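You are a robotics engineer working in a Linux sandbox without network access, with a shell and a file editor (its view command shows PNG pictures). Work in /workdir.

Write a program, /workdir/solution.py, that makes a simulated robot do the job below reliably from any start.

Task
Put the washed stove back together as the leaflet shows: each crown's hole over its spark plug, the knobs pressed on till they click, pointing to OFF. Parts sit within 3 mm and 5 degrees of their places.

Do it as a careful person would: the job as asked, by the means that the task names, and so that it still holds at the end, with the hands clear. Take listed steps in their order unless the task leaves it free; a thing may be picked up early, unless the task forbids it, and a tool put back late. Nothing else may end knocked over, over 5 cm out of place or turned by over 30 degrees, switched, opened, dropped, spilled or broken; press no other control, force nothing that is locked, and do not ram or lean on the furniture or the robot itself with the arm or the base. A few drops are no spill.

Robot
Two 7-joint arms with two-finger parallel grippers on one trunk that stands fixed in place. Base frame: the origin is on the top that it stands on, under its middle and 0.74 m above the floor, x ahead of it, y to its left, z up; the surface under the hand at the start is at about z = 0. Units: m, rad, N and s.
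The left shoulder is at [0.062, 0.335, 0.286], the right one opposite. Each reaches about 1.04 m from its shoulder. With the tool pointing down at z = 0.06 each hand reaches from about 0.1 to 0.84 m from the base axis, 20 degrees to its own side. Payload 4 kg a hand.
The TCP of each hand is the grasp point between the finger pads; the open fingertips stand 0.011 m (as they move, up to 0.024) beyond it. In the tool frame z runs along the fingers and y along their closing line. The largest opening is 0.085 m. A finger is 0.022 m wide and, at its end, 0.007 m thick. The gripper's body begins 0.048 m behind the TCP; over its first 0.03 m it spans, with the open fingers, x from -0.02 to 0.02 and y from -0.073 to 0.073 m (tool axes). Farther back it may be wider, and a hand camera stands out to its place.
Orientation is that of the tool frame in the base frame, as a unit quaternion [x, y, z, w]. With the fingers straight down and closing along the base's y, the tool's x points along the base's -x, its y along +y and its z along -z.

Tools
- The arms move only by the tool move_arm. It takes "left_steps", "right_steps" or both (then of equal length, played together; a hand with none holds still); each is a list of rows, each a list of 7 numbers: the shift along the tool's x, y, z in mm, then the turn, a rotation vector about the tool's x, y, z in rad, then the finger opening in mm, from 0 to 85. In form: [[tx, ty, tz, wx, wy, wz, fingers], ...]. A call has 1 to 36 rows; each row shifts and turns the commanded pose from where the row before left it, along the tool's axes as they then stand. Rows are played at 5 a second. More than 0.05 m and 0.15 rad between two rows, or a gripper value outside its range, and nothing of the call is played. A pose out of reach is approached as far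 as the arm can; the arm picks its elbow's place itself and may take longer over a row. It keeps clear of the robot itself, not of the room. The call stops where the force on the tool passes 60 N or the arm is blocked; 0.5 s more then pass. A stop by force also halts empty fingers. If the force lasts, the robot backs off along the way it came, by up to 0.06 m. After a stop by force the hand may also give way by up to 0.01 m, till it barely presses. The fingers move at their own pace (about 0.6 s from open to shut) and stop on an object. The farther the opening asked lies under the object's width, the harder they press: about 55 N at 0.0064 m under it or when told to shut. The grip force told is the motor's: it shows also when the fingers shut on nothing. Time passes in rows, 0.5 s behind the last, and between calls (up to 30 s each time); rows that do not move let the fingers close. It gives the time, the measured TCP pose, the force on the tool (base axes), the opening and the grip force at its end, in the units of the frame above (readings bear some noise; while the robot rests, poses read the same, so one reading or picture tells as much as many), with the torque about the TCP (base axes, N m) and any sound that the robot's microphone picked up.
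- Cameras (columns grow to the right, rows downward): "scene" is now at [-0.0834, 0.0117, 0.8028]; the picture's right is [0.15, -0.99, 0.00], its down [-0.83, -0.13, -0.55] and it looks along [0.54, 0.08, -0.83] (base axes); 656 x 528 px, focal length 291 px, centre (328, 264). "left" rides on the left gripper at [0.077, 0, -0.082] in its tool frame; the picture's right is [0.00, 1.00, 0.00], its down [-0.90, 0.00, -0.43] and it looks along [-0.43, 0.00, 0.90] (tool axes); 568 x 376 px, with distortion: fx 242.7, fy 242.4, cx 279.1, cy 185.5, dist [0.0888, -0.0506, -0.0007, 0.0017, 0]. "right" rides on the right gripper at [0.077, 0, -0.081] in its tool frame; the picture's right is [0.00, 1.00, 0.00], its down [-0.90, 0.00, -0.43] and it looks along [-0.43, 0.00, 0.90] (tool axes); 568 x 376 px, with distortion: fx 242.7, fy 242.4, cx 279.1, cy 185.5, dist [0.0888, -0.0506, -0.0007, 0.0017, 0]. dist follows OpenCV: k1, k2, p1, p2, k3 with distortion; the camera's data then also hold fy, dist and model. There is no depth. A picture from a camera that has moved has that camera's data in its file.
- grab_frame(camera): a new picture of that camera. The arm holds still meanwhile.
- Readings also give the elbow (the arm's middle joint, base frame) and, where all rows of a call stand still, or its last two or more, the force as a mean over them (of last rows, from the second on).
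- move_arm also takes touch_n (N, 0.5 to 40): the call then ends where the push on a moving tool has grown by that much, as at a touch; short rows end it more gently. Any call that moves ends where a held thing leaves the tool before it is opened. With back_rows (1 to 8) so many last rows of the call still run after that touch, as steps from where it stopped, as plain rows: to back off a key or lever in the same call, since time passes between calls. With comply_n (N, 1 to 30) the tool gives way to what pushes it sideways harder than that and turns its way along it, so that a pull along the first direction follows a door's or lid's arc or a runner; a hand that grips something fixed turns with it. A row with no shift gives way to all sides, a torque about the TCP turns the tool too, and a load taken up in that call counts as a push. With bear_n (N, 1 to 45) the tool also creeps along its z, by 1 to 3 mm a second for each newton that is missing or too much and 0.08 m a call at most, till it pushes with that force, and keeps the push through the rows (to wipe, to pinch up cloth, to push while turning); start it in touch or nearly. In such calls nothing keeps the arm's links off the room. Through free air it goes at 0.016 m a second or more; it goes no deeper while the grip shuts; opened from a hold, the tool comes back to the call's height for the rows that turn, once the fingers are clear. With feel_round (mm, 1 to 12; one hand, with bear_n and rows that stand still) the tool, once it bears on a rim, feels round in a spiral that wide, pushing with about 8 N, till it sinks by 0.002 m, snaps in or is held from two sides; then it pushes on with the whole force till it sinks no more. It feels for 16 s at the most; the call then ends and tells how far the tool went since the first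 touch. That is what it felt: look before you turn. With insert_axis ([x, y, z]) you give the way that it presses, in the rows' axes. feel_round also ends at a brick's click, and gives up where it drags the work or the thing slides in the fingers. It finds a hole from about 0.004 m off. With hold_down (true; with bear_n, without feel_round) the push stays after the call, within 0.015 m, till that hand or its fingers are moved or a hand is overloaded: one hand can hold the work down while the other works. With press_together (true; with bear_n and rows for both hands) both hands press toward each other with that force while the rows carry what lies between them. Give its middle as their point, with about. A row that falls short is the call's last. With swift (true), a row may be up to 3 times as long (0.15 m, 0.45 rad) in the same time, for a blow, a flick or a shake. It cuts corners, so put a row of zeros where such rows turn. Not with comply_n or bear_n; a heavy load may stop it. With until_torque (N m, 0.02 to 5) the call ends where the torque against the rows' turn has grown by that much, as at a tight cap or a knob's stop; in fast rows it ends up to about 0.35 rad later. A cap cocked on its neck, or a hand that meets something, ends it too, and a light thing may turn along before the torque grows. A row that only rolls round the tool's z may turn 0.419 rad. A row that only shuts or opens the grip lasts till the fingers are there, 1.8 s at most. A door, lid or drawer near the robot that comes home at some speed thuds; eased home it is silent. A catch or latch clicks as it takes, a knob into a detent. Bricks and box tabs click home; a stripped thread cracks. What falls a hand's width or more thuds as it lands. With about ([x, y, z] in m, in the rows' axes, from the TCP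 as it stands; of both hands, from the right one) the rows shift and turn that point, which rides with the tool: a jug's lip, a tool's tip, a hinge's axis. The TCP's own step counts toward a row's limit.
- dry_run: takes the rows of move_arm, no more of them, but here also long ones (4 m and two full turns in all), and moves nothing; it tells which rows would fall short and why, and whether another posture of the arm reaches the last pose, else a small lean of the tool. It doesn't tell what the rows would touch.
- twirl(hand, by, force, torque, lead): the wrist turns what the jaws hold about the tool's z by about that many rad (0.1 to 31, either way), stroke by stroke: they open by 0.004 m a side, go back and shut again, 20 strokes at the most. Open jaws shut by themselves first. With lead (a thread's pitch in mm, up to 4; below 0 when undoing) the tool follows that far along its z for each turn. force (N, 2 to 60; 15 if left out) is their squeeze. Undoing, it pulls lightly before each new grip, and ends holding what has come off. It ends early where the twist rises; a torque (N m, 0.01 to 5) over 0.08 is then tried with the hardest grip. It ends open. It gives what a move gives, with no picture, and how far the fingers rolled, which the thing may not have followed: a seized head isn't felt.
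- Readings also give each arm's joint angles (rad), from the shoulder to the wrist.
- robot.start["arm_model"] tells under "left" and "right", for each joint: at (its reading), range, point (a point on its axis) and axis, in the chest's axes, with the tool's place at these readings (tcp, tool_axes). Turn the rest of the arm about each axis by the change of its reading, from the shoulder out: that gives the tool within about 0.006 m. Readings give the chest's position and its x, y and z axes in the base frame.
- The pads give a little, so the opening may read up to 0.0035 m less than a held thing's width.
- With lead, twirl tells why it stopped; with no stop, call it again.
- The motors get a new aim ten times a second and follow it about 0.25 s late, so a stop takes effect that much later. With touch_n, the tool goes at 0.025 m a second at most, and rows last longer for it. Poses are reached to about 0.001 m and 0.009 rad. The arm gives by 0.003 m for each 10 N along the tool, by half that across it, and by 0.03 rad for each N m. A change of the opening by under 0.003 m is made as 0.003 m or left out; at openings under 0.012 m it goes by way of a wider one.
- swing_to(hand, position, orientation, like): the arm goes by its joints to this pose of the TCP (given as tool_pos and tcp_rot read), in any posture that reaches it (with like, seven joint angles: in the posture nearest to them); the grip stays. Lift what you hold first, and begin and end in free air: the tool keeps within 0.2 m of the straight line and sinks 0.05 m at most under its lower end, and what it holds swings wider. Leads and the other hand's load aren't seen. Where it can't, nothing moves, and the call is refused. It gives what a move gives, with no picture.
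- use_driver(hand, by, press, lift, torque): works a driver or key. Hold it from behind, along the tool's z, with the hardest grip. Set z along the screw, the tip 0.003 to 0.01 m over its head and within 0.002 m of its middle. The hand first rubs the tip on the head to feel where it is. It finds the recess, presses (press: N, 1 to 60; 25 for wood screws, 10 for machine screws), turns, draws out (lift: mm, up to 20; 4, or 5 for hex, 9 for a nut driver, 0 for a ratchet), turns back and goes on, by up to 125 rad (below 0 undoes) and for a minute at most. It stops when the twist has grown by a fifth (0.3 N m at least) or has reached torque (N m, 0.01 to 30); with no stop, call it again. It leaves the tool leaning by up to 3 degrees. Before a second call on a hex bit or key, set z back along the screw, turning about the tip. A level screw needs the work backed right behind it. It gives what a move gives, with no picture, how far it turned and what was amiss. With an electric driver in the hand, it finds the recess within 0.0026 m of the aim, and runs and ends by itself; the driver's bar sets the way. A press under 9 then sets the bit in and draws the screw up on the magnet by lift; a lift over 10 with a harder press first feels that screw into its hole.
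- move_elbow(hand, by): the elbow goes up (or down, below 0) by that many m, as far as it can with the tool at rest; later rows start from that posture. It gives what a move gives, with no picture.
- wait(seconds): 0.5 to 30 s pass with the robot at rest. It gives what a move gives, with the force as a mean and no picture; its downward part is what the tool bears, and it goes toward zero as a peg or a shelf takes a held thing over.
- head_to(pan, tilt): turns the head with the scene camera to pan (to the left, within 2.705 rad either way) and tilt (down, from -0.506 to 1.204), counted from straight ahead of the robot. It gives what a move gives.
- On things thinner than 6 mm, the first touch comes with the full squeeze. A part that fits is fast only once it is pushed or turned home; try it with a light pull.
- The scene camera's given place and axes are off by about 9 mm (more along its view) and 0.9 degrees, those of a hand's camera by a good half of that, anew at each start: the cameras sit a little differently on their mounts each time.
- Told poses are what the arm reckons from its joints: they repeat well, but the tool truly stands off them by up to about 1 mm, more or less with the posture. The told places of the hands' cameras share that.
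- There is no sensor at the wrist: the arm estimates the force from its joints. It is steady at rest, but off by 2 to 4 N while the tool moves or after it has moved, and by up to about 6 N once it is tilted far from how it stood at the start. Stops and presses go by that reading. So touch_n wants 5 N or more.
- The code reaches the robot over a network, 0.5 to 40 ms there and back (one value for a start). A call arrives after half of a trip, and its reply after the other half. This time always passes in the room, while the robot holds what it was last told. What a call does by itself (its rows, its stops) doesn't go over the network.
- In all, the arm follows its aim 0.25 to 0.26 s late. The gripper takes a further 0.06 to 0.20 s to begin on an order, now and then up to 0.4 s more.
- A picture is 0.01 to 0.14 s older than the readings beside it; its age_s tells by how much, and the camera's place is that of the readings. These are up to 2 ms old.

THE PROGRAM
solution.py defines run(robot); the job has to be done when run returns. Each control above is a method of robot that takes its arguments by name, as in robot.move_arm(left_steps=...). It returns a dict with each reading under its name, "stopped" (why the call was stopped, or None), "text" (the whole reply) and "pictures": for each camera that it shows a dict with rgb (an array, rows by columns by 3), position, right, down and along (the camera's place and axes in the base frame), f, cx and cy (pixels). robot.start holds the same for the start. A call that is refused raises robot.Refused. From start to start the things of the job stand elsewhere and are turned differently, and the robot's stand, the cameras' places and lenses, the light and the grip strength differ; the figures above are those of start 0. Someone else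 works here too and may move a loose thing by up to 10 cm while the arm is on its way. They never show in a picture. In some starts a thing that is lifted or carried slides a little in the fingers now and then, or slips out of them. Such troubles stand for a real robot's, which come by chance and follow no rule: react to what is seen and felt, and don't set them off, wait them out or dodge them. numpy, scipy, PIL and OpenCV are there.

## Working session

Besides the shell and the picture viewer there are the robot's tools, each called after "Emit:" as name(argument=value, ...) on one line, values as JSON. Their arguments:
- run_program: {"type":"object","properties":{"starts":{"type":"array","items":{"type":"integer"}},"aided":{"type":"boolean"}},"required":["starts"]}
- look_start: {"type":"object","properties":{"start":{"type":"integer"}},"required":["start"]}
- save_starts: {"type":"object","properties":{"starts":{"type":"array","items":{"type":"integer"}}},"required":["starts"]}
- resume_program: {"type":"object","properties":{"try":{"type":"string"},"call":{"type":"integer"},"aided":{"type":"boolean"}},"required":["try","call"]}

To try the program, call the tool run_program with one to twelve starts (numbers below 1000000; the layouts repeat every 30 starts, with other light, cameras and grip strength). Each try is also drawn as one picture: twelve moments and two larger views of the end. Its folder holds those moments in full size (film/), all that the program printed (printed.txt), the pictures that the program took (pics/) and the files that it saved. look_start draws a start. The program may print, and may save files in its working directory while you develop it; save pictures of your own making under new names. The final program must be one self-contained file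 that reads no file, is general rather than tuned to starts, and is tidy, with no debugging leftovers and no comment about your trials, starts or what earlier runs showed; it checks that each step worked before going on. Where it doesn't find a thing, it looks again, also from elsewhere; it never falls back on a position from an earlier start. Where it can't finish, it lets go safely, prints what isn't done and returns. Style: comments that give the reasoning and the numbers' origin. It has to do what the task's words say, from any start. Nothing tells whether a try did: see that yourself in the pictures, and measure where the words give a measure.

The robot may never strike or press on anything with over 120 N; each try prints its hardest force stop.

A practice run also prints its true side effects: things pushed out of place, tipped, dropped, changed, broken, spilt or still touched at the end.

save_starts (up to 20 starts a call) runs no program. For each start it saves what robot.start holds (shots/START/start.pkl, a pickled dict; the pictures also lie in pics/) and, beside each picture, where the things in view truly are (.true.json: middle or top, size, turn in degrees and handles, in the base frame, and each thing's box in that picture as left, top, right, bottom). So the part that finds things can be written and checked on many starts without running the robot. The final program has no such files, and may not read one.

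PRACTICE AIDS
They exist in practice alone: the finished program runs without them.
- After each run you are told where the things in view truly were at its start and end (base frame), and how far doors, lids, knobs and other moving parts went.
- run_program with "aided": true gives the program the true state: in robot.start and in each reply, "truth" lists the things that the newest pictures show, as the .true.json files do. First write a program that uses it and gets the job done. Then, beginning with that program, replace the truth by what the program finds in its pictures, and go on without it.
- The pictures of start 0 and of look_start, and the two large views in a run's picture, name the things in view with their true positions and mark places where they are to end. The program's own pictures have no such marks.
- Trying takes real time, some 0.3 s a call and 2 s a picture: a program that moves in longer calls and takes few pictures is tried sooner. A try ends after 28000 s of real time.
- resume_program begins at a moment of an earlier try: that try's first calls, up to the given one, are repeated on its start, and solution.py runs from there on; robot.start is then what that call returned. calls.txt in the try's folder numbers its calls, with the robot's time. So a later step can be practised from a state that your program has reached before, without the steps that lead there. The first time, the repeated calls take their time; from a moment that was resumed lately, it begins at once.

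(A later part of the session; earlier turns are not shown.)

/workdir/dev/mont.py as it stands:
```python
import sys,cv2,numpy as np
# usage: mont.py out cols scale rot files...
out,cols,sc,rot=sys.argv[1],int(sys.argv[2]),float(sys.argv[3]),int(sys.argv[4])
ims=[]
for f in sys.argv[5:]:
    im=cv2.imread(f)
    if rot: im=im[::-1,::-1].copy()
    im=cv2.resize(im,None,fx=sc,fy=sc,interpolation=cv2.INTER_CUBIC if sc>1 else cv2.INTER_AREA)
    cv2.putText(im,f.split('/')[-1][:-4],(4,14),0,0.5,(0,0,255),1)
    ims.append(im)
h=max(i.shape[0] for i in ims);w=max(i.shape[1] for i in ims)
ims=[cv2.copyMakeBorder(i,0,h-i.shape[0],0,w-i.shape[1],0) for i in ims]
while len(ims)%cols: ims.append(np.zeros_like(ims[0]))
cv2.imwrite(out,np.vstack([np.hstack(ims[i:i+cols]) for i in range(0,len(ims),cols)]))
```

```bash
cd /workdir; ls runs/006_start0 runs/006_start0/pics | head -150 | tr '\n' ' '; echo; cat runs/006_start0/printed.txt | cut -c1-230 | head -120; cat shots/0/pics/000_scene.true.json | head -c 2500
```

```text
runs/006_start0: calls.txt film film.png pics printed.txt solution.py  runs/006_start0/pics: 000_left.json 000_left.png 000_right.json 000_right.png 000_scene.json 000_scene.png 006_left.json 006_left.png 010_left.json 010_left.png 012_left.json 012_left.png 015_left.json 015_left.png 018_left.json 018_left.png 020_left.json 020_left.png 022_left.json 022_left.png 026_left.json 026_left.png 028_left.json 028_left.png 033_right.json 033_right.png 037_right.json 037_right.png 039_right.json 039_right.png 043_right.json 043_right.png 045_right.json 045_right.png 047_right.json 047_right.png 050_right.json 050_right.png 053_right.json 053_right.png 055_right.json 055_right.png 059_right.json 059_right.png 063_right.json 063_right.png 065_right.json 065_right.png 069_right.json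 069_right.png 071_right.json 071_right.png 073_right.json 073_right.png 076_right.json 076_right.png 079_right.json 079_right.png 081_right.json 081_right.png 086_left.json 086_left.png 090_left.json 090_left.png 092_left.json 092_left.png 096_left.json 096_left.png 098_left.json 098_left.png 100_left.json 100_left.png 103_left.json 103_left.png 106_left.json 106_left.png 108_left.json 108_left.png 112_left.json 112_left.png 116_left.json 116_left.png 118_left.json 118_left.png 121_left.json 121_left.png 124_left.json 124_left.png 126_left.json 126_left.png 128_left.json 128_left.png 132_left.json 132_left.png 134_left.json 134_left.png 139_right.json 139_right.png 142_right.json 142_right.png 144_right.json 144_right.png 148_right.json 148_right.png 150_right.json 150_right.png 152_right.json 152_right.png 154_right.json 154_right.png 158_right.json 158_right.png 160_right.json 160_right.png 163_right.json 163_right.png 167_right.json 167_right.png 169_right.json 169_right.png 172_right.json 172_right.png 174_right.json 174_right.png 177_right.json 177_right.png 179_right.json 179_right.png 182_right.json 182_right.png 184_right.json 184_right.png 188_right.json 188_right.png 191_right.json 191_right.png 193_right.json 193_right.png 197_right.json 197_right.png 199_right.json 
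          r t5.2 at [ 359.7 -360.1  248.8] yaw -180 err [-0.3 -0.1 -1.2] [ 0.2 -0.2 -0.2] F [1.4, 1.0, 0.6] w 0.0853 q [-0.7, 0.1, -0.6, 2.0, 0.0, 1.1, 0.0] 
===== large stove crown
          l t10.7 at [333.3 411.2 188.4] yaw 195 err [ 0.3  0.2 -1.6] [0.  0.  0.2] F [0.5, -0.7, -0.4] w 0.0452 q [-0.1, 0.1, 0.3, 2.2, -0.0, 0.9, 0.1] 
          l t12.0 at [332.7 410.6  99.5] yaw 195 err [-0.3 -0.4 -0.9] [0.2 0.  0.1] F [1.6, -0.3, 0.2] w 0.0452 q [-0.1, 0.3, 0.2, 2.3, -0.1, 0.5, 0.2] 
down      l t14.2 at [333.3 410.7  59.1] yaw 195 err [ 0.3 -0.3 -1.3] [0.2 0.  0.1] F [1.0, 0.0, 0.9] w 0.0452 q [-0.2, 0.4, 0.2, 2.4, -0.2, 0.3, 0.2] 
shut      l t15.7 at [333.3 410.7  59.3] yaw 195 err [ 0.3 -0.3 -1.1] [-0.3 -0.  -0.1] F [0.6, -1.0, 0.1] w 0.0265 q [-0.2, 0.4, 0.1, 2.4, -0.2, 0.3, 0.2] 
lift      l t17.1 at [333.8 411.   89.3] yaw 195 err [ 0.8  0.  -1.1] [-0.2 -0.1 -0.1] F [-0.2, -1.3, -1.8] w 0.0265 q [-0.1, 0.4, 0.2, 2.3, -0.2, 0.5, 0.2] 
          l t18.3 at [333.  410.6 188.8] yaw 195 err [ 0.  -0.4 -1.2] [-0.2  0.1 -0.1] F [0.1, -0.5, -1.4] w 0.0265 q [-0.0, 0.1, 0.3, 2.2, -0.0, 0.9, 0.1] 
          l t20.2 at [393.9 212.1 189. ] yaw 165 err [-0.1 -0.7 -1. ] [-0.2  0.1 -0.1] F [1.0, 0.3, -2.4] w 0.0265 q [0.3, 0.3, 0.0, 2.0, -0.0, 0.9, -0.1] 
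hover     l t21.2 at [393.7 212.4 167.9] yaw 165 err [-0.3 -0.4 -1. ] [-0.1  0.1 -0.1] F [0.0, 0.3, -1.9] w 0.0265 q [0.3, 0.3, 0.0, 2.0, -0.0, 0.8, -0.1] 
          l t22.6 at [394.2 212.4 141. ] yaw 165 err [ 0.2 -0.4 -0.9] [-0.1  0.1 -0.1] F [-0.4, 0.4, -1.0] w 0.0265 q [0.3, 0.3, 0.0, 2.1, -0.0, 0.7, -0.1] 
set       l t26.0 at [394.7 212.5 124.7] yaw 165 err [ 0.7 -0.3  4.8] [-0.2  0.1 -0.1] F [-1.2, 0.5, 2.2] w 0.0265 q [0.3, 0.4, 0.0, 2.1, -0.0, 0.7, -0.1] ["stopped in row 14 (left hand): the force on the tool changed by as much a
   above seat 0.8
open      l t27.3 at [394.7 212.5 124.6] yaw 165 err [ 0.   0.  -0.1] [ 0. -0. -0.] F [-0.7, 0.0, 1.6] w 0.0449 q [0.3, 0.4, 0.0, 2.1, -0.0, 0.7, -0.1] 
          l t28.7 at [394.1 212.5 174.4] yaw 165 err [-0.6  0.  -0.3] [ 0. -0. -0.] F [0.5, -0.4, -0.7] w 0.0449 q [0.3, 0.3, 0.0, 2.0, -0.0, 0.9, -0.1] 
          l t29.7 at [394.4 212.3 190. ] yaw 165 err [-0.3 -0.2  0. ] [ 0. -0. -0.] F [0.3, -0.9, -0.9] w 0.0449 q [0.3, 0.3, -0.0, 2.0, -0.0, 0.9, -0.1] 
   TRUTH [  1.  132.2  27.5] -50.0 0 [0.073, 0.111]
          l t31.4 at [358.6 359.8 250.4] yaw 180 err [-1.4 -0.2  0.4] [-0.1 -0.5  0.1] F [1.6, 1.2, -1.3] w 0.0847 q [0.1, 0.0, 0.2, 2.0, -0.0, 1.1, 0.1] 
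===== small stove crown
          r t33.1 at [ 341.7 -174.3  189. ] yaw -170 err [-0.3  0.7 -1. ] [ 0.1 -0.2  0.1] F [1.6, -1.4, -0.2] w 0.0612 q [-0.1, 0.3, -0.8, 2.1, 0.2, 0.9, -0.6] 
          r t34.4 at [ 342.2 -174.4   77.4] yaw -170 err [ 0.2  0.6 -0.6] [ 0.2 -0.1  0.1] F [1.1, 0.6, 2.0] w 0.0612 q [0.1, 0.5, -0.6, 2.2, 0.5, 0.5, -0.9] 
down      r t36.6 at [ 341.7 -174.3   37.1] yaw -170 err [-0.3  0.7 -0.9] [ 0.2 -0.2  0.1] F [1.4, 1.0, 1.2] w 0.0612 q [0.2, 0.6, -0.4, 2.3, 0.6, 0.4, -1.0] 
shut      r t38.1 at [ 342.4 -174.1   37.1] yaw -170 err [ 0.4  0.9 -0.9] [ 0.4 -0.2  0.1] F [0.8, 0.9, 0.9] w 0.0473 q [0.2, 0.6, -0.4, 2.3, 0.6, 0.4, -1.0] 
lift      r t39.5 at [ 342.3 -173.7   67.1] yaw -170 err [ 0.3  1.3 -0.9] [ 0.4 -0.2  0.1] F [1.4, -0.2, -1.0] w 0.0473 q [0.1, 0.5, -0.5, 2.2, 0.6, 0.5, -0.9] 
          r t40.9 at [ 341.8 -175.1  189.3] yaw -170 err [-0.2 -0.1 -0.7] [ 0.4 -0.2  0.1] F [1.4, 0.5, -1.4] w 0.0473 q [-0.2, 0.3, -0.8, 2.1, 0.2, 0.9, -0.6] 
          r t43.1 at [396.8  80.8 189.9] yaw -190 err [ 0.5 -0.  -0.1] [ 0.2 -0.2  0.2] F [0.7, -0.7, -0.4] w 0.0473 q [0.6, 0.7, -0.6, 1.4, 0.4, 1.2, -1.4] 
hover     r t44.3 at [396.5  80.1 146.7] yaw -190 err [ 0.2 -0.7  0.2] [ 0.1 -0.2  0.2] F [0.8, 0.9, 1.6] w 0.0473 q [0.6, 0.7, -0.5, 1.4, 0.4, 1.1, -1.4] 
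          r t45.7 at [397.   80.8 119.5] yaw -190 err [ 0.7 -0.   0. ] [ 0.1 -0.2  0.2] F [1.2, -0.7, 1.5] w 0.0473 q [0.6, 0.8, -0.5, 1.5, 0.4, 1.0, -1.4] 
set       r t49.5 at [397.4  81.7 102.3] yaw -190 err [1.1 0.9 4.8] [ 0.1 -0.2  0.2] F [1.6, -0.5, 2.2] w 0.0473 q [0.6, 0.8, -0.5, 1.5, 0.5, 1.0, -1.4] ["stopped in row 15 (right hand): the force on the tool changed by as much as
   above seat 0.8
open      r t50.7 at [397.4  81.7 102.2] yaw -190 err [ 0.   0.  -0.1] [ 0. -0. -0.] F [1.7, -0.2, 1.7] w 0.0609 q [0.6, 0.8, -0.5, 1.5, 0.5, 1.0, -1.4] 
          r t52.0 at [397.   80.9 152.2] yaw -190 err [-0.4 -0.8 -0.1] [ 0.1 -0.   0. ] F [0.7, 0.7, -0.1] w 0.0609 q [0.6, 0.7, -0.6, 1.4, 0.4, 1.1, -1.4] 
          r t53.0 at [396.3  80.6 190.4] yaw -190 err [-1.1 -1.1  0.4] [ 0.1 -0.   0. ] F [1.8, -0.3, 0.7] w 0.0609 q [0.6, 0.7, -0.6, 1.4, 0.4, 1.2, -1.3] 
   TRUTH [ 0.7  1.1 19.5] 39.0 0 [0.073, 0.095]
===== medium stove crown
          r t56.3 at [ 331.4 -295.9  189.5] yaw -219 err [-1.6  0.1 -0.5] [ 0.3  0.  -0. ] F [0.1, -0.2, 0.5] w 0.0687 q [-0.3, 0.1, -0.4, 2.2, 0.0, 0.9, -0.9] 
          r t58.4 at [ 331.5 -297.    75.7] yaw -219 err [-1.5 -1.  -0.7] [ 0.3  0.  -0. ] F [1.0, -1.3, 1.0] w 0.0687 q [-0.1, 0.4, -0.3, 2.4, 0.3, 0.4, -1.1] 
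down      r t60.6 at [ 330.8 -295.9   35.3] yaw -219 err [-2.2  0.1 -1.1] [ 0.3  0.1 -0. ] F [2.1, -0.7, 2.3] w 0.0687 q [-0.0, 0.5, -0.2, 2.4, 0.4, 0.2, -1.2] 
shut      r t62.5 at [ 331.3 -296.7   36.2] yaw -219 err [-1.7 -0.7 -0.2] [ 0.   0.  -0.4] F [2.1, 0.1, 0.1] w 0.0 q [-0.0, 0.5, -0.2, 2.4, 0.4, 0.2, -1.2] 
lift      r t63.9 at [ 331.2 -296.6   66.2] yaw -219 err [-1.8 -0.6 -0.2] [ 0.   0.  -0.4] F [1.0, 0.0, -0.5] w 0.0 q [-0.1, 0.4, -0.3, 2.4, 0.4, 0.4, -1.2] 
          r t65.3 at [ 331.2 -296.9  189.8] yaw -219 err [-1.8 -0.9 -0.2] [ 0.1 -0.1 -0.4] F [0.9, -0.5, -0.5] w 0.0 q [-0.3, 0.1, -0.5, 2.2, 0.1, 0.9, -0.9] 
          r t68.0 at [398.2 -40.6 189.8] yaw -141 err [-0.2 -0.5 -0.2] [-0.1  0.3 -0.4] F [0.5, -1.6, 1.1] w 0.0 q [0.2, 0.6, -0.8, 1.7, 0.4, 1.1, -0.4] 
hover     r t69.2 at [397.6 -41.2 144.8] yaw -141 err [-0.8 -1.1 -0.1] [-0.1  0.2 -0.5] F [0.9, -0.4, 0.5] w 0.0 q [0.2, 0.6, -0.7, 1.7, 0.5, 1.0, -0.5] 
          r t70.6 at [397.7 -40.8 117.8] yaw -141 err [-0.7 -0.7 -0.1] [-0.1  0.2 -0.5] F [1.1, -0.1, 1.4] w 0.0 q [0.2, 0.7, -0.7, 1.8, 0.5, 0.9, -0.5] 
set       r t74.5 at [398.4 -39.7  99.2] yaw -141 err [-0.   0.4  3.3] [ 0.1  0.  -0.5] F [1.7, 0.5, 1.6] w 0.0 q [0.3, 0.7, -0.7, 1.8, 0.6, 0.9, -0.5] ["stopped in row 15 (right hand): the force on the tool changed by as much as 
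   above seat -0.7
open      r t76.0 at [397.9 -41.1  98.7] yaw -141 err [-0.5 -1.4 -0.5] [-0.2  0.2  0. ] F [0.3, -0.5, -0.7] w 0.0697 q [0.3, 0.7, -0.7, 1.8, 0.6, 0.9, -0.5] 
          r t77.4 at [398.3 -40.8 149.8] yaw -141 err [-0.1 -1.1  0.6] [-0.1 -0.1 -0. ] F [0.2, -0.2, 0.0] w 0.0697 q [0.2, 0.6, -0.7, 1.7, 0.5, 1.0, -0.5] 
          r t78.5 at [398.2 -40.8 190.7] yaw -141 err [-0.2 -1.1  0.7] [-0.1 -0.1 -0. ] F [0.6, 0.1, 0.2] w 0.0697 q [0.2, 0.6, -0.8, 1.7, 0.4, 1.1, -0.4] 
   TRUTH [ -26.8 -315.4  -44.5] -100.0 0 [0.008, 0.032]
          r t81.0 at [ 360.2 -361.3  250.6] yaw -180 err [ 0.2 -1.3  0.6] [0.1 0.  0.1] F [0.7, 0.1, 0.2] w 0.0853 q [-0.6, 0.1, -0.6, 2.0, 0.0, 1.1, 0.1] 
===== stove ring
          l t83.3 at [288.1 502.8 189.7] yaw 180 err [ 0.1 -1.2 -0.3] [ 0.1 -0.2 -0.1] F [0.8, 2.5, -0.4] w 0.0303 q [-0.3, 0.1, 0.4, 2.2, -0.1, 0.9, 0.7] 
          l t84.7 at [288.6 502.7  79.7] yaw 180 err [ 0.6 -1.3 -0.1] [ 0.1 -0.3 -0.1] F [0.0, -0.9, -0.9] w 0.0303 q [-0.4, 0.4, 0.3, 2.3, -0.3, 0.4, 1.0] 
down      l t86.8 at [288.4 502.   39.6] yaw 180 err [ 0.4 -2.  -0.2] [ 0.1 -0.3 -0.1] F [-0.5, 0.1, -0.4] w 0.0303 q [-0.5, 0.5, 0.2, 2.4, -0.4, 0.3, 1.0] 
shut      l t88.4 at [288.9 502.4  39.8] yaw 180 err [ 0.9 -1.6  0. ] [-0.  -0.3 -0.1] F [-0.7, 0.0, 2.1] w 0.0211 q [-0.5, 0.5, 0.2, 2.4, -0.4, 0.3, 1.0] 
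lift      l t90.7 at [288.2 503.1  69.2] yaw 180 err [ 0.2 -0.9 -0.6] [-0.1 -0.3  0. ] F [0.8, -0.6, -3.5] w 0.0211 q [-0.4, 0.4, 0.3, 2.4, -0.3, 0.4, 1.0] 
          l t92.1 at [286.9 502.9 190.1] yaw 180 err [-1.1 -1.1  0.1] [-0.2 -0.3 -0.1] F [0.5, -0.9, -3.2] w 0.0211 q [-0.3, 0.1, 0.4, 2.2, -0.1, 0.9, 0.7] 
          l t93.5 at [346.9 316.2 190.3] yaw 180 err [-47.1 146.4   0.3] [ 0.3 -0.2 -0.1] F [0.7, 1.0, -0.5] w 0.0 q [0.2, 0.1, 0.1, 2.2, -0.0, 0.9, -0.0] ['heard: thud', 'stopped in row 6 (left hand): the held thing left the tool
hover     l t95.1 at [393.4 169.2 162.4] yaw 180 err [-0.6 -0.6  0.1] [ 0.   0.1 -0.1] F [-0.6, -1.8, -1.1] w 0.0 q [0.4, 0.3, -0.0, 2.0, 0.0, 0.8, -0.5] 
          l t96.5 at [393.9 169.6 135.6] yaw 180 err [-0.1 -0.2  0.3] [-0.1  0.  -0.1] F [0.4, -0.1, 0.0] w 0.0 q [0.4, 0.4, -0.0, 2.0, 0.0, 0.7, -0.5] 
set       l t100.6 at [394.3 168.  116.9] yaw 180 err [ 0.3 -1.8  7.6] [-0.2  0.  -0.1] F [0.8, -2.3, 2.4] w 0.0 q [0.4, 0.4, -0.0, 2.0, 0.0, 0.7, -0.5] ["stopped in row 18 (left hand): the force on the tool changed by as much as 
   above seat -0.4
open      l t101.9 at [394.6 169.6 118. ] yaw 180 err [0.3 1.6 1.1] [ 0.1 -0.1  0. ] F [0.5, -1.0, 4.3] w 0.0303 q [0.4, 0.4, -0.0, 2.0, 0.0, 0.7, -0.5] 
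          l t103.3 at [394.  169.7 167. ] yaw 180 err [-0.3  1.7  0.1] [-0.  -0.1 -0. ] F [0.4, -1.4, -0.1] w 0.0299 q [0.4, 0.3, -0.0, 2.0, 0.0, 0.8, -0.5] 
          l t104.2 at [394.4 169.3 189.8] yaw 180 err [ 0.1  1.3 -0.2] [ 0. -0.  0.] F [1.0, 0.1, -1.9] w 0.0299 q [0.4, 0.3, -0.0, 1.9, 0.0, 0.9, -0.4] 
   TRUTH [-32.7 380.8 -52.5] -107.0 0 [0.008, 0.016]
===== centre stove cap
          l t107.0 at [511.7 380.5 190.1] yaw 180 err [-0.3  0.5  0.1] [ 0.1 -0.2  0.2] F [1.0, -1.1, -1.5] w 0.0469 q [-0.1, 0.5, 0.1, 1.7, -0.0, 1.0, 0.2] 
          l t109.0 at [512.2 382.   77. ] yaw 180 err [0.2 2.  0.1] [ 0.1 -0.2  0.2] F [0.8, -0.8, -0.2] w 0.0469 q [-0.1, 0.6, 0.1, 1.8, -0.1, 0.7, 0.2] 
down      l t111.2 at [511.4 381.9  37.3] yaw 180 err [-0.6  1.9  0.4] [ 0.1 -0.1  0.2] F [0.3, 1.1, 0.1] w 0.0469 q [-0.1, 0.7, 0.1, 1.8, -0.1, 0.6, 0.2] 
shut      l t112.8 at [511.3 381.9  37.3] yaw 180 err [-0.7  1.9  0.4] [ 0.1 -0.1  0.2] F [0.2, 1.1, 0.2] w 0.0326 q [-0.1, 0.7, 0.1, 1.8, -0.1, 0.6, 0.2] 
lift      l t114.1 at [512.2 381.7  68.1] yaw 180 err [0.2 1.7 1.2] [ 0.1 -0.2  0.2] F [1.1, 0.2, -2.1] w 0.0326 q [-0.1, 0.6, 0.1, 1.8, -0.1, 0.7, 0.2] 
          l t116.2 at [511.9 381.6 190.1] yaw 180 err [-0.1  1.6  0.1] [-0.  -0.1  0.2] F [1.3, 0.3, -1.0] w 0.0326 q [-0.1, 0.5, 0.1, 1.7, -0.0, 1.0, 0.2] 
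          l t118.3 at [393.  213.8 189. ] yaw 180 err [-1.  1. -1.] [-0.  -0.1  0.2] F [1.7, -0.1, -0.2] w 0.0326 q [0.3, 0.3, -0.0, 2.0, 0.0, 0.9, -0.3] 
hover     l t119.3 at [393.6 213.7 174.5] yaw 180 err [-0.4  0.9 -0.9] [-0.  -0.1  0.2] F [1.3, 0.5, -0.2] w 0.0326 q [0.3, 0.3, -0.0, 2.0, 0.0, 0.9, -0.3] 
          l t121.4 at [394.3 213.8 148.6] yaw 180 err [0.3 1.  0.2] [-0.  -0.1  0.2] F [0.8, -0.9, -0.6] w 0.0326 q [0.3, 0.3, -0.0, 2.0, 0.0, 0.8, -0.3] 
set       l t125.3 at [393.5 213.6 131.1] yaw 180 err [-0.5  0.8  8.7] [-0.  -0.1  0.3] F [0.4, -1.0, 0.5] w 0.0326 q [0.3, 0.4, -0.0, 2.1, 0.0, 0.7, -0.3] ["stopped in row 16 (left hand): the force on the tool changed by as much 
   above seat 0.7
open      l t126.4 at [393.5 213.6 131.1] yaw 180 err [0. 0. 0.] [ 0. -0.  0.] F [0.6, -0.9, 0.2] w 0.0469 q [0.3, 0.4, -0.0, 2.1, 0.0, 0.7, -0.3] 
          l t127.8 at [393.8 213.7 181.2] yaw 180 err [0.3 0.1 0.1] [ 0.  -0.  -0.1] F [0.2, 0.1, -2.0] w 0.0469 q [0.3, 0.3, -0.0, 2.0, 0.0, 0.9, -0.3] 
          l t128.8 at [393.6 213.5 190. ] yaw 180 err [ 0.1 -0.1  0. ] [ 0.  -0.  -0.1] F [0.9, -0.5, -1.4] w 0.0469 q [0.3, 0.3, -0.0, 2.0, 0.0, 0.9, -0.3] 
   TRUTH [  0.  133.2  47.5] -95.0 0 [0.109, 0.115]
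          l t130.5 at [360.3 359.8 249.9] yaw 180 err [ 0.3 -0.2 -0.1] [ 0.1  0.2 -0.5] F [0.0, -0.5, -0.3] w 0.0853 q [0.0, 0.1, 0.1, 2.0, -0.0, 1.1, 0.1] 
===== small stove cap
          r t132.2 at [ 266.2 -196.6  190.3] yaw -180 err [-0.8 -1.6  0.3] [0.  0.  0.1] F [1.3, -1.1, 1.2] w 0.0683 q [-0.2, 0.1, -0.8, 2.2, 0.1, 0.9, -0.6] 
          r t133.6 at [ 266.9 -196.1   73.6] yaw -180 err [-0.1 -1.1 -0.1] [-0.   0.1  0.1] F [0.8, 0.1, 2.0] w 0.0683 q [0.2, 0.4, -0.5, 2.4, 0.6, 0.4, -1.2] 
down      r t135.8 at [ 267.1 -196.6   34.3] yaw -180 err [ 0.1 -1.6  0.6] [0.  0.  0.1] F [1.2, 0.4, 1.2] w 0.0683 q [0.3, 0.5, -0.3, 2.5, 0.8, 0.2, -1.4] 
shut      r t137.3 at [ 266.9 -196.9   34.1] yaw -180 err [-0.1 -1.9  0.4] [0.  0.  0.1] F [1.4, 0.3, 1.4] w 0.0537 q [0.3, 0.5, -0.3, 2.5, 0.8, 0.2, -1.4] 
lift      r t138.9 at [ 266.7 -196.8   64.3] yaw -180 err [-0.3 -1.8  0.6] [0.  0.  0.1] F [0.5, -0.2, -0.8] w 0.0537 q [0.2, 0.4, -0.5, 2.5, 0.6, 0.4, -1.2] 
          r t140.2 at [ 266.9 -196.9  190.4] yaw -180 err [-0.1 -1.9  0.4] [0.  0.  0.1] F [1.7, -0.1, -1.3] w 0.0537 q [-0.3, 0.1, -0.9, 2.2, 0.1, 0.9, -0.6] 
          r t142.6 at [396.1  80.3 190.3] yaw -180 err [-0.2 -0.5  0.3] [0.  0.  0.1] F [0.0, -1.9, -0.4] w 0.0537 q [0.5, 0.7, -0.7, 1.4, 0.5, 1.2, -1.2] 
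hover     r t143.6 at [395.5  80.  156.7] yaw -180 err [-0.8 -0.8  0.5] [0.  0.  0.2] F [1.3, -0.8, -0.1] w 0.0537 q [0.5, 0.8, -0.7, 1.4, 0.5, 1.1, -1.3] 
          r t144.9 at [395.5  79.8 129.3] yaw -180 err [-0.8 -1.   0.1] [0.  0.  0.1] F [1.1, -0.9, 1.1] w 0.0537 q [0.5, 0.8, -0.6, 1.4, 0.5, 1.1, -1.3] 
set       r t148.9 at [396.2  80.1 111.7] yaw -180 err [-0.1 -0.7  8.5] [0.  0.  0.1] F [0.8, -0.9, 2.5] w 0.0537 q [0.5, 0.8, -0.6, 1.5, 0.5, 1.0, -1.3] ["stopped in row 17 (right hand): the force on the tool changed by as much a
   above seat 0.5
open      r t150.1 at [396.2  80.1 111.6] yaw -180 err [ 0.   0.  -0.1] [0. 0. 0.] F [0.7, -0.5, 1.8] w 0.0683 q [0.5, 0.8, -0.6, 1.5, 0.5, 1.0, -1.3] 
          r t151.4 at [396.   79.7 161.4] yaw -180 err [-0.2 -0.4 -0.3] [0. 0. 0.] F [1.0, -0.7, -0.6] w 0.0683 q [0.5, 0.7, -0.6, 1.4, 0.5, 1.1, -1.2] 
          r t152.4 at [395.9  80.3 190.6] yaw -180 err [-0.3  0.2  0.6] [0.1 0.  0. ] F [0.5, 0.3, -0.1] w 0.0683 q [0.5, 0.7, -0.7, 1.4, 0.4, 1.2, -1.2] 
   TRUTH [-0.3 -0.8 31.5] -95.0 0 [0.093, 0.099]
===== medium stove cap
          r t155.1 at [ 260.3 -285.2  189.5] yaw -180 err [-0.7 -0.2 -0.5] [ 0.3 -0.1 -0. ] F [0.8, 0.9, 0.1] w 0.0745 q [-0.5, -0.1, -0.7, 2.3, -0.1, 0.9, -0.1] 
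          r t158.4 at [ 262.7 -285.1   82.8] yaw -180 err [ 1.7 -0.1 10.5] [-0.   0.3 -0. ] F [-0.7, 0.2, 1.2] w 0.0745 q [-0.7, 0.9, -1.5, 2.5, 1.2, 1.0, -1.7] ['right hand out of reach, approached as far as the arm can: row 3 (r
down      r t159.5 at [ 264.1 -284.8   74.6] yaw -180 err [ 3.1  0.2 42.3] [-0.1  0.6 -0.1] F [-0.1, 0.1, 2.3] w 0.0745 q [-0.7, 0.9, -1.5, 2.5, 1.2, 1.0, -1.7] ['right hand out of reach, approached as far as the arm can: row 2 (r
shut      r t161.2 at [ 264.1 -284.9   74.6] yaw -180 err [ 0.  -0.1  0. ] [-0.  0.  0.] F [-0.1, 0.1, 2.3] w 0.0 q [-0.7, 0.9, -1.5, 2.5, 1.2, 1.0, -1.7] 
lift      r t162.6 at [ 263.7 -284.1  105.2] yaw -180 err [-0.4  0.7  0.6] [-0.  0.  0.] F [0.8, -0.1, 0.4] w 0.0 q [-0.8, 0.9, -1.6, 2.5, 1.0, 1.1, -1.6] 
          r t163.8 at [ 260.2 -284.9  190.2] yaw -180 err [-0.8  0.1  0.2] [ 0.1 -0.1 -0. ] F [0.5, 0.4, -0.1] w 0.0 q [-1.0, 0.8, -2.0, 2.3, 0.7, 1.3, -1.4] 
          r t166.1 at [397.6 -39.3 190.8] yaw -180 err [-0.8  0.8  0.8] [-0.1 -0.  -0.1] F [-0.3, -0.8, 0.1] w 0.0 q [-0.0, 0.9, -1.4, 1.6, 0.9, 1.4, -1.5] 
hover     r t167.1 at [397.2 -39.7 157. ] yaw -180 err [-1.2  0.4  0.2] [-0.  -0.  -0.1] F [0.6, -0.4, 2.4] w 0.0 q [-0.0, 0.9, -1.3, 1.7, 0.9, 1.3, -1.5] 
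          r t168.5 at [397.  -39.3 129.9] yaw -180 err [-1.4  0.8  0.1] [-0. -0.  0.] F [0.7, -1.4, 2.2] w 0.0 q [0.0, 0.9, -1.3, 1.7, 0.9, 1.2, -1.5] 
set       r t172.7 at [397.6 -39.5 105.6] yaw -180 err [-0.8  0.6  1.8] [-0.  -0.1 -0.1] F [2.5, -0.6, 1.7] w 0.0 q [0.0, 1.0, -1.2, 1.8, 1.0, 1.2, -1.6] 
   above seat -6.2
open      r t174.2 at [397.4 -39.9 105. ] yaw -180 err [-1.   0.2  1.2] [-0.1 -0.1 -0.1] F [1.1, -0.7, 1.2] w 0.0748 q [0.0, 1.0, -1.2, 1.8, 1.0, 1.2, -1.6] 
          r t175.6 at [396.8 -39.3 155.5] yaw -180 err [-1.6  0.8  1.7] [-0.1 -0.1  0. ] F [1.3, -0.2, 0.2] w 0.0748 q [-0.0, 0.9, -1.3, 1.7, 0.9, 1.3, -1.5] 
          r t176.5 at [397.2 -39.8 191.3] yaw -180 err [-1.2  0.3  1.3] [-0.1 -0.1  0. ] F [0.9, -0.4, -0.3] w 0.0748 q [-0.0, 0.9, -1.4, 1.7, 0.9, 1.4, -1.5] 
   TRUTH [-141.7 -363.4  -46.5] -95.0 0 [0.015, 0.022]
===== small trivet
          r t178.2 at [ 505.6 -204.5  191.5] yaw -154 err [-1.  -0.4  1.5] [ 0.2 -0.1  0. ] F [0.6, 0.4, -0.6] w 0.0296 q [-0.4, 1.0, -1.5, 1.6, 1.0, 1.5, -0.7] 
          r t179.3 at [ 505.6 -203.6  116.6] yaw -154 err [-1.   0.5  1.7] [ 0.1 -0.3  0. ] F [1.3, -1.3, 1.6] w 0.0296 q [-0.4, 1.1, -1.4, 1.7, 1.1, 1.4, -0.7] 
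down      r t181.5 at [ 505.7 -203.4   76.4] yaw -154 err [-0.9  0.7  1.5] [ 0.1 -0.3  0. ] F [0.9, 0.3, 1.6] w 0.0296 q [-0.4, 1.2, -1.4, 1.7, 1.2, 1.3, -0.8] 
{"time_s": 0.0, "things": [{"name": "table stove", "centre": [0.365, 0.093, 0.045], "size": [0.41, 0.276, 0.09], "yaw": -89.0, "tilt": 0, "foot_top_z": [0.0, 0.09], "box": [244, 237, 391, 331]}, {"name": "stove ring", "centre": [0.288, 0.547, 0.019], "size": [0.106, 0.106, 0.008], "yaw": -94.0, "tilt": 0, "foot_top_z": [0.015, 0.023], "box": [159, 271, 193, 302]}, {"name": "large stove crown", "centre": [0.333, 0.411, 0.027], "size": [0.1, 0.1, 0.038], "yaw": -19.0, "tilt": 0, "foot_top_z": [0.008, 0.046], "box": [204, 264, 237, 293]}, {"name": "centre stove cap", "centre": [0.512, 0.38, 0.018], "size": [0.033, 0.033, 0.006], "yaw": -94.0, "tilt": 0, "foot_top_z": [0.015, 0.022], "box": [242, 232, 252, 240]}, {"name": "large trivet", "centre": [0.512, 0.583, 0.035], "size": [0.146, 0.146, 0.058], "yaw": -42.0, "tilt": 5, "foot_top_z": [-0.001, 0.071], "box": [167, 207, 214, 249]}, {"name": "small stove crown", "centre": [0.342, -0.175, 0.019], "size": [0.047, 0.047, 0.022], "yaw": 62.0, "tilt": 0, "foot_top_z": [0.008, 0.03], "box": [401, 290, 418, 306]}, {"name": "small stove cap", "centre": [0.267, -0.195, 0.018], "size": [0.054, 0.054, 0.006], "yaw": -94.0, "tilt": 0, "foot_top_z": [0.015, 0.022], "box": [407, 314, 426, 332]}, {"name": "small trivet", "centre": [0.476, -0.219, 0.037], "size": [0.096, 0.096, 0.058], "yaw": -109.0, "tilt": 0, "foot_top_z": [0.008, 0.066], "box": [406, 244, 439, 278]}, {"name": "medium stove crown", "centre": [0.333, -0.296, 0.02], "size": [0.055, 0.055, 0.024], "yaw": -97.0, "tilt": 0, "foot_top_z": [0.008, 0.032], "box": [441, 296, 461, 314]}, {"name": "medium stove cap", "centre":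 [0.261, -0.285, 0.018], "size": [0.06, 0.06, 0.006], "yaw": -94.0, "tilt": 0, "foot_top_z": [0.015, 0.022], "box": [438, 318, 460, 339]}, {"name": "medium trivet", "centre": [0.464, -0.348, 0.037], "size": [0.12, 0.12, 0.058], "yaw": -74.0, "tilt": 0, "foot_top_z": [0.008, 0.066], "box": [443, 251, 488, 289]}, {"name": "stove knob", "centre": [0.159, 0.37, 0.014], "size": [0.036, 0.036, 0.027], "yaw": 164.0, "tilt": 0, "foot_top_z": [0.0, 0.027], "box": [208, 328, 223, 341]}, {"name": "stove knob", "centre": [0.343, -0.404, 0.022], "size": [0.036, 0.036, 0.027], "yaw": -67.0, "tilt": 0, "foot_top_z": [0.008, 0.035], "box": [480, 300, 495, 315]}, {"name": "stove knob", "centre": [0.257, -0.398, 0.022], "size": [0.036, 0.036, 0.027], "yaw": -178.0, "tilt": 0, "foot_top_z": [0.008, 0.035], "box": [482, 329, 500, 343]}, {"name": "stove leaflet", "
```

View /workdir/start0/pics/000_scene.png

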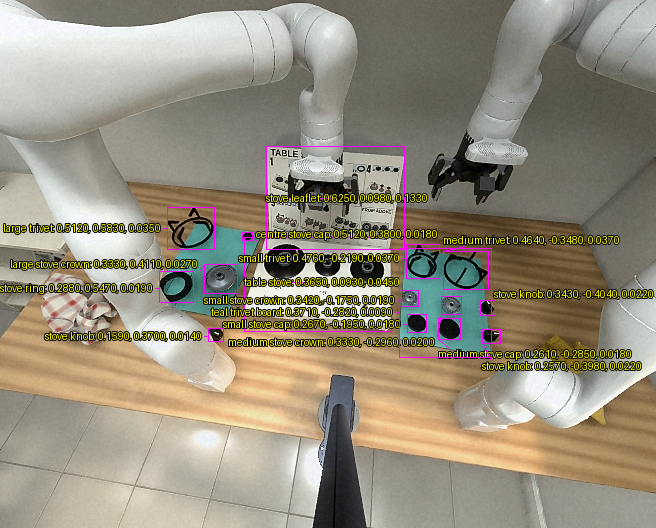

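```bash
cd /workdir; cd runs/006_start0/pics; ls *.png | tr '\n' ' '; cd /workdir; P=runs/006_start0/pics; python3 dev/mont.py m.png 3 1 1 $P/006_left.png $P/012_left.png $P/018_left.png $P/033_right.png $P/039_right.png $P/045_right.png $P/086_left.png $P/092_left.png $P/112_left.png; cat $P/006_left.json; tail -60 runs/006_start0/printed.txt | cut -c1-200
```

```text
000_left.png 000_right.png 000_scene.png 006_left.png 010_left.png 012_left.png 015_left.png 018_left.png 020_left.png 022_left.png 026_left.png 028_left.png 033_right.png 037_right.png 039_right.png 043_right.png 045_right.png 047_right.png 050_right.png 053_right.png 055_right.png 059_right.png 063_right.png 065_right.png 069_right.png 071_right.png 073_right.png 076_right.png 079_right.png 081_right.png 086_left.png 090_left.png 092_left.png 096_left.png 098_left.png 100_left.png 103_left.png 106_left.png 108_left.png 112_left.png 116_left.png 118_left.png 121_left.png 124_left.png 126_left.png 128_left.png 132_left.png 134_left.png 139_right.png 142_right.png 144_right.png 148_right.png 150_right.png 152_right.png 154_right.png 158_right.png 160_right.png 163_right.png 167_right.png 169_right.png 172_right.png 174_right.png 177_right.png 179_right.png 182_right.png 184_right.png 188_right.png 191_right.png 193_right.png 197_right.png 199_right.png 201_right.png 203_right.png 206_right.png 208_right.png 212_right.png 215_right.png 217_right.png 220_right.png 223_right.png 225_right.png 227_right.png 230_right.png 232_right.png 237_left.png 240_left.png 242_left.png 245_left.png 247_left.png 250_left.png 252_left.png 255_left.png 257_left.png 260_left.png 264_left.png 266_left.png 269_left.png 271_left.png 273_left.png 276_left.png 278_left.png 281_left.png 283_left.png 288_right.png 291_right.png 293_right.png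 296_right.png 298_right.png 300_right.png 302_right.png 305_right.png 308_right.png 310_right.png 313_right.png 316_right.png 319_right.png 322_right.png 324_right.png 326_right.png 328_right.png 330_right.png 333_right.png 336_right.png {"position": [0.4064, 0.4296, 0.1807], "right": [0.2579, -0.9662, -0.0025], "down": [-0.8717, -0.2338, 0.4307], "along": [-0.4167, -0.1089, -0.9025], "f": 242.7, "cx": 279.1, "cy": 185.5, "fy": 242.4, "dist": [0.0888, -0.0506, -0.0007, 0.0017, 0], "model": "radial", "age_s": 0.018}          l t248.4 at [165.8 367.8 189. ] yaw 253 err [  6.8  -2.2 114.1] [0.1 0.1 0. ] F [1.1, -0.4, -1.4] w 0.0299 q [-1.2, -0.4, -0.5, 2.5, -0.2, 1.0, -0.4] ['left hand out of reach, approached as 
down      l t249.2 at [165.8 367.5 187.5] yaw 253 err [  6.8  -2.5 152.6] [ 0. -0.  0.] F [0.8, -0.1, -1.0] w 0.0299 q [-1.4, -0.5, -0.6, 2.5, -0.3, 1.0, -0.2] ['left hand out of reach, approached as 
shut      l t250.7 at [165.8 367.6 187.5] yaw 253 err [0.  0.1 0. ] [ 0. -0.  0.] F [0.7, -0.2, -1.0] w 0.0 q [-1.4, -0.5, -0.6, 2.5, -0.3, 1.0, -0.2] 
lift      l t252.1 at [165.9 367.7 217.6] yaw 253 err [0.1 0.2 0.1] [ 0.1 -0.1 -0. ] F [0.1, -0.8, 0.2] w 0.0 q [-1.4, -0.5, -0.5, 2.4, -0.3, 1.2, -0.2] 
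          l t252.9 at [159.7 369.7 194.7] yaw 253 err [ 0.7 -0.3  4.7] [-0.2  0.  -0. ] F [0.5, -0.6, 0.1] w 0.0 q [-1.4, -0.5, -0.5, 2.5, -0.3, 1.1, -0.2] ["left hand out of reach, approached as far 
          l t255.7 at [168.2 357.2 194.4] yaw 361 err [-97.8 146.6   4.4] [  0.4   0.4 -99.9] F [-0.3, 1.0, 0.1] w 0.0 q [-0.5, -0.4, -0.2, 2.5, -0.1, 1.0, -1.0] ["left hand out of reach, approached a
hover     l t257.8 at [266.9 210.7 145.4] yaw 261 err [ 0.9  0.1 -1. ] [ 0.1  0.2 -0.1] F [-0.1, -0.1, 2.0] w 0.0 q [-0.1, 0.2, -0.7, 2.4, 0.2, 0.7, -2.2] 
          l t259.2 at [266.9 210.8 120.8] yaw 261 err [ 0.9  0.2 -0.6] [0.1 0.2 0. ] F [0.1, -0.4, 0.6] w 0.0 q [-0.1, 0.3, -0.7, 2.4, 0.3, 0.6, -2.3] 
set       l t262.5 at [266.6 210.2 103.7] yaw 261 err [ 0.6 -0.4  4.3] [0.  0.2 0. ] F [0.3, -1.2, 1.9] w 0.0 q [0.0, 0.3, -0.6, 2.4, 0.4, 0.5, -2.4] ["stopped in row 14 (left hand): the force on the 
   above seat 2.3
press     l t265.2 at [266.6 210.2 103.6] yaw 261 err [ 0.   0.  -0.1] [ 0.1 -0.2 -0. ] F [-3.5, -0.3, 28.2] w 0.0 q [0.0, 0.3, -0.6, 2.4, 0.4, 0.5, -2.4] 
   above seat 2.2
open      l t267.1 at [266.9 210.1 103.7] yaw 261 err [ 0.3 -0.1  0.1] [-0.1  0.2  0. ] F [-0.2, -1.2, 1.2] w 0.0299 q [0.0, 0.3, -0.6, 2.4, 0.4, 0.5, -2.4] 
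          l t268.4 at [266.3 211.  145.4] yaw 261 err [-0.3  0.8 -8.2] [-0.1  0.2  0. ] F [-0.2, 1.3, -0.9] w 0.0299 q [-0.1, 0.2, -0.7, 2.4, 0.2, 0.7, -2.1] 
          l t269.6 at [267.  211.6 189.9] yaw 261 err [ 0.7  0.6 -0.1] [ 0. -0. -0.] F [0.2, 0.4, -1.3] w 0.0299 q [-0.2, 0.0, -0.7, 2.3, 0.0, 0.9, -2.0] 
   TRUTH [-232.2  293.3  -50.5] 163.0 0 [0.0, 0.027]
   TRUTH [ -61.8 -483.8  -42.5] -68.0 0 [0.008, 0.035]
   TRUTH [-147.7 -476.3  -42.5] -179.0 0 [0.008, 0.035]
          l t272.4 at [359.8 360.3 250.7] yaw 180 err [-0.2  0.3  0.7] [-0.2 -0.1  0.2] F [0.2, -0.2, -1.0] w 0.0853 q [-0.5, 0.1, -0.4, 2.0, 0.0, 1.1, 0.1] 
===== stove knob
          r t275.1 at [ 254.5 -397.7  189. ] yaw -268 err [-2.5  0.3 -1. ] [-0.   0.3 -0.5] F [1.6, -0.5, 1.0] w 0.0296 q [-1.7, 0.5, -1.8, 2.3, 0.6, 1.0, -2.0] 
          r t277.3 at [ 255.9 -398.    82.8] yaw -268 err [-1.1  0.  -0.1] [ 0.2  0.3 -0.2] F [0.1, 1.3, 0.4] w 0.0296 q [-1.3, 0.9, -1.5, 2.5, 1.2, 1.0, -2.6] 
down      r t278.1 at [ 256.  -398.1   83. ] yaw -268 err [-1.  -0.1 40.1] [ 0.2  0.3 -0.2] F [0.1, 1.3, 0.4] w 0.0296 q [-1.3, 0.9, -1.5, 2.5, 1.2, 1.0, -2.6] ['right hand out of reach, approached as
shut      r t279.6 at [ 256.  -398.2   82.9] yaw -268 err [ 0.  -0.1 -0.1] [-0. -0.  0.] F [0.0, 1.3, 0.5] w 0.0 q [-1.3, 0.9, -1.5, 2.5, 1.2, 1.0, -2.6] 
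lift      r t281.0 at [ 255.8 -398.2  113.1] yaw -268 err [-0.2 -0.1  0.1] [-0.1 -0.1  0. ] F [-0.1, 0.7, -0.1] w 0.0 q [-1.4, 0.8, -1.6, 2.5, 1.0, 1.0, -2.5] 
          r t282.0 at [ 256.7 -397.7  189.9] yaw -268 err [-0.3  0.3 -0.1] [ 0.1 -0.2 -0. ] F [0.6, 0.1, -0.7] w 0.0 q [-1.6, 0.8, -1.9, 2.3, 0.7, 1.2, -2.3] 
          r t285.1 at [268.3  79.  190.1] yaw -179 err [-0.   0.4  0.1] [-0.3  0.   0.1] F [-0.3, 0.2, 0.4] w 0.0 q [0.4, 0.9, -1.3, 1.6, 0.9, 1.4, -1.8] 
hover     r t286.3 at [268.   78.5 146.1] yaw -179 err [-0.3 -0.1 -0.3] [-0.3  0.1  0. ] F [1.3, -0.5, 1.8] w 0.0 q [0.4, 0.9, -1.3, 1.7, 0.9, 1.3, -1.9] 
          r t287.7 at [268.1  78.2 121.2] yaw -179 err [-0.2 -0.4 -0.2] [-0.3  0.1  0. ] F [0.7, -0.1, 0.8] w 0.0 q [0.4, 1.0, -1.3, 1.7, 1.0, 1.2, -1.9] 
set       r t291.3 at [268.4  78.4 103.8] yaw -179 err [ 0.1 -0.2  4.4] [-0.3  0.   0. ] F [-0.6, 0.1, 2.4] w 0.0 q [0.4, 1.0, -1.2, 1.7, 1.0, 1.2, -1.9] ["stopped in row 15 (right hand): the force on
   above seat 2.4
press     r t294.1 at [268.2  78.4 103.7] yaw -179 err [-0.2  0.  -0.1] [ 0.2 -0.3 -0. ] F [-0.9, -7.4, 29.3] w 0.0 q [0.4, 1.0, -1.2, 1.7, 1.0, 1.2, -1.9] 
   above seat 2.3
open      r t296.0 at [268.4  78.6 103.7] yaw -179 err [0.2 0.2 0. ] [-0.   0.  -0.1] F [0.0, -0.1, 1.1] w 0.0299 q [0.4, 1.0, -1.2, 1.7, 1.0, 1.2, -1.9] 
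          r t297.3 at [267.8  78.6 140.7] yaw -179 err [ -0.4   0.2 -13. ] [-0.   0.3  0. ] F [1.0, 0.1, -0.5] w 0.0299 q [0.4, 0.9, -1.3, 1.7, 0.9, 1.2, -1.9] 
          r t298.5 at [268.3  78.8 189.8] yaw -179 err [ 0.5  0.2 -0.2] [-0. -0.  0.] F [0.8, 0.8, -0.9] w 0.0299 q [0.4, 0.9, -1.3, 1.6, 0.9, 1.4, -1.8] 
   TRUTH [-232.2  293.3  -50.5] 163.0 0 [0.0, 0.027]
   TRUTH [ -61.8 -483.8  -42.5] -68.0 0 [0.008, 0.035]
   TRUTH [-147.7 -476.3  -42.5] -179.0 0 [0.008, 0.035]
===== stove knob
          r t302.4 at [ 343.8 -403.3  189.2] yaw -157 err [ 0.8  0.7 -0.8] [0.  0.  0.1] F [0.1, 0.7, -0.6] w 0.0299 q [-1.1, 1.2, -2.0, 2.1, 1.0, 1.7, -0.7] 
          r t304.5 at [ 343.3 -403.9   82.1] yaw -157 err [ 0.3  0.1 -0.8] [0.  0.  0.1] F [1.5, 0.6, 2.5] w 0.0299 q [-1.1, 1.4, -1.8, 2.3, 1.3, 1.6, -0.8] 
down      r t306.7 at [ 342.9 -404.    42.1] yaw -157 err [-0.1  0.  -0.8] [0.  0.  0.1] F [1.2, 0.5, 2.3] w 0.0299 q [-1.1, 1.4, -1.7, 2.3, 1.4, 1.6, -0.8] 
shut      r t308.2 at [ 342.9 -403.9   42. ] yaw -157 err [-0.1  0.1 -0.9] [0.  0.  0.1] F [1.3, 0.4, 2.3] w 0.0129 q [-1.1, 1.4, -1.7, 2.3, 1.4, 1.6, -0.8] 
lift      r t309.8 at [ 343.  -404.    72.2] yaw -157 err [ 0.   0.  -0.7] [0.  0.  0.1] F [1.3, 0.3, 0.0] w 0.0129 q [-1.1, 1.4, -1.8, 2.3, 1.3, 1.6, -0.8] 
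          r t310.9 at [ 342.4 -403.9  189.6] yaw -157 err [-0.6  0.1 -0.4] [0.  0.  0.1] F [-0.2, 0.1, -0.8] w 0.0129 q [-1.1, 1.2, -2.0, 2.1, 1.0, 1.7, -0.7] 
          r t313.7 at [270.4 -41.6 189.4] yaw -179 err [-0.   0.8 -0.6] [-0.1 -0.3  0.1] F [-0.1, -1.1, 0.5] w 0.0129 q [0.0, 0.8, -1.5, 1.9, 0.8, 1.2, -1.8] 
hover     r t314.9 at [270.8 -42.3 146. ] yaw -179 err [ 0.4  0.1 -0.4] [-0.1 -0.3  0.1] F [1.0, 0.7, 1.0] w 0.0129 q [0.1, 0.8, -1.4, 2.0, 0.9, 1.1, -1.9] 
          r t316.2 at [271.1 -42.2 121.1] yaw -179 err [ 0.7  0.2 -0.3] [-0.1 -0.3  0.1] F [1.1, 1.0, 2.2] w 0.0129 q [0.1, 0.8, -1.3, 2.0, 1.0, 1.1, -1.9] 
set       r t319.9 at [270.4 -41.8 103.3] yaw -179 err [-0.   0.6  3.9] [0. 0. 0.] F [-0.8, 1.2, 2.7] w 0.0129 q [0.1, 0.9, -1.3, 2.1, 1.0, 1.1, -1.9] ["stopped in row 15 (right hand): the force on th
   above seat 1.9
press     r t322.7 at [269.9 -41.4 102.2] yaw -179 err [-0.5  0.4 -1.1] [-0.1 -0.   0.1] F [-4.0, -3.2, 30.2] w 0.0129 q [0.1, 0.9, -1.3, 2.1, 1.0, 1.1, -1.9] ['heard: snap']
   above seat 0.8
open      r t324.2 at [269.9 -41.5 102.2] yaw -179 err [ 0.  -0.1  0. ] [ 0.  -0.  -0.1] F [0.7, 0.7, 1.5] w 0.0299 q [0.1, 0.9, -1.3, 2.1, 1.0, 1.0, -1.9] 
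          r t325.6 at [270.7 -41.9 141.4] yaw -179 err [  0.8  -0.5 -10.8] [ 0.  -0.  -0.1] F [0.0, 1.3, 0.1] w 0.0299 q [0.1, 0.8, -1.4, 2.0, 0.9, 1.1, -1.8] 
          r t326.8 at [270.5 -42.8 189.5] yaw -179 err [-0.2 -0.9 -0.5] [0. 0. 0.] F [1.3, 0.5, 0.5] w 0.0299 q [0.0, 0.7, -1.5, 1.9, 0.8, 1.2, -1.8] 
   TRUTH [-232.2  293.3  -50.5] 163.0 0 [0.0, 0.027]
   TRUTH [-128.4 -119.6   17.5] -90.0 0 [0.068, 0.095]
   TRUTH [-147.7 -476.3  -42.5] -179.0 0 [0.008, 0.035]
          r t329.9 at [ 359.8 -359.7  248.5] yaw -180 err [-0.2  0.3 -1.5] [ 0.1  0.1 -0.1] F [-0.4, 0.4, 0.5] w 0.0853 q [-1.1, 1.0, -2.0, 2.0, 0.9, 1.6, -1.1] 
```

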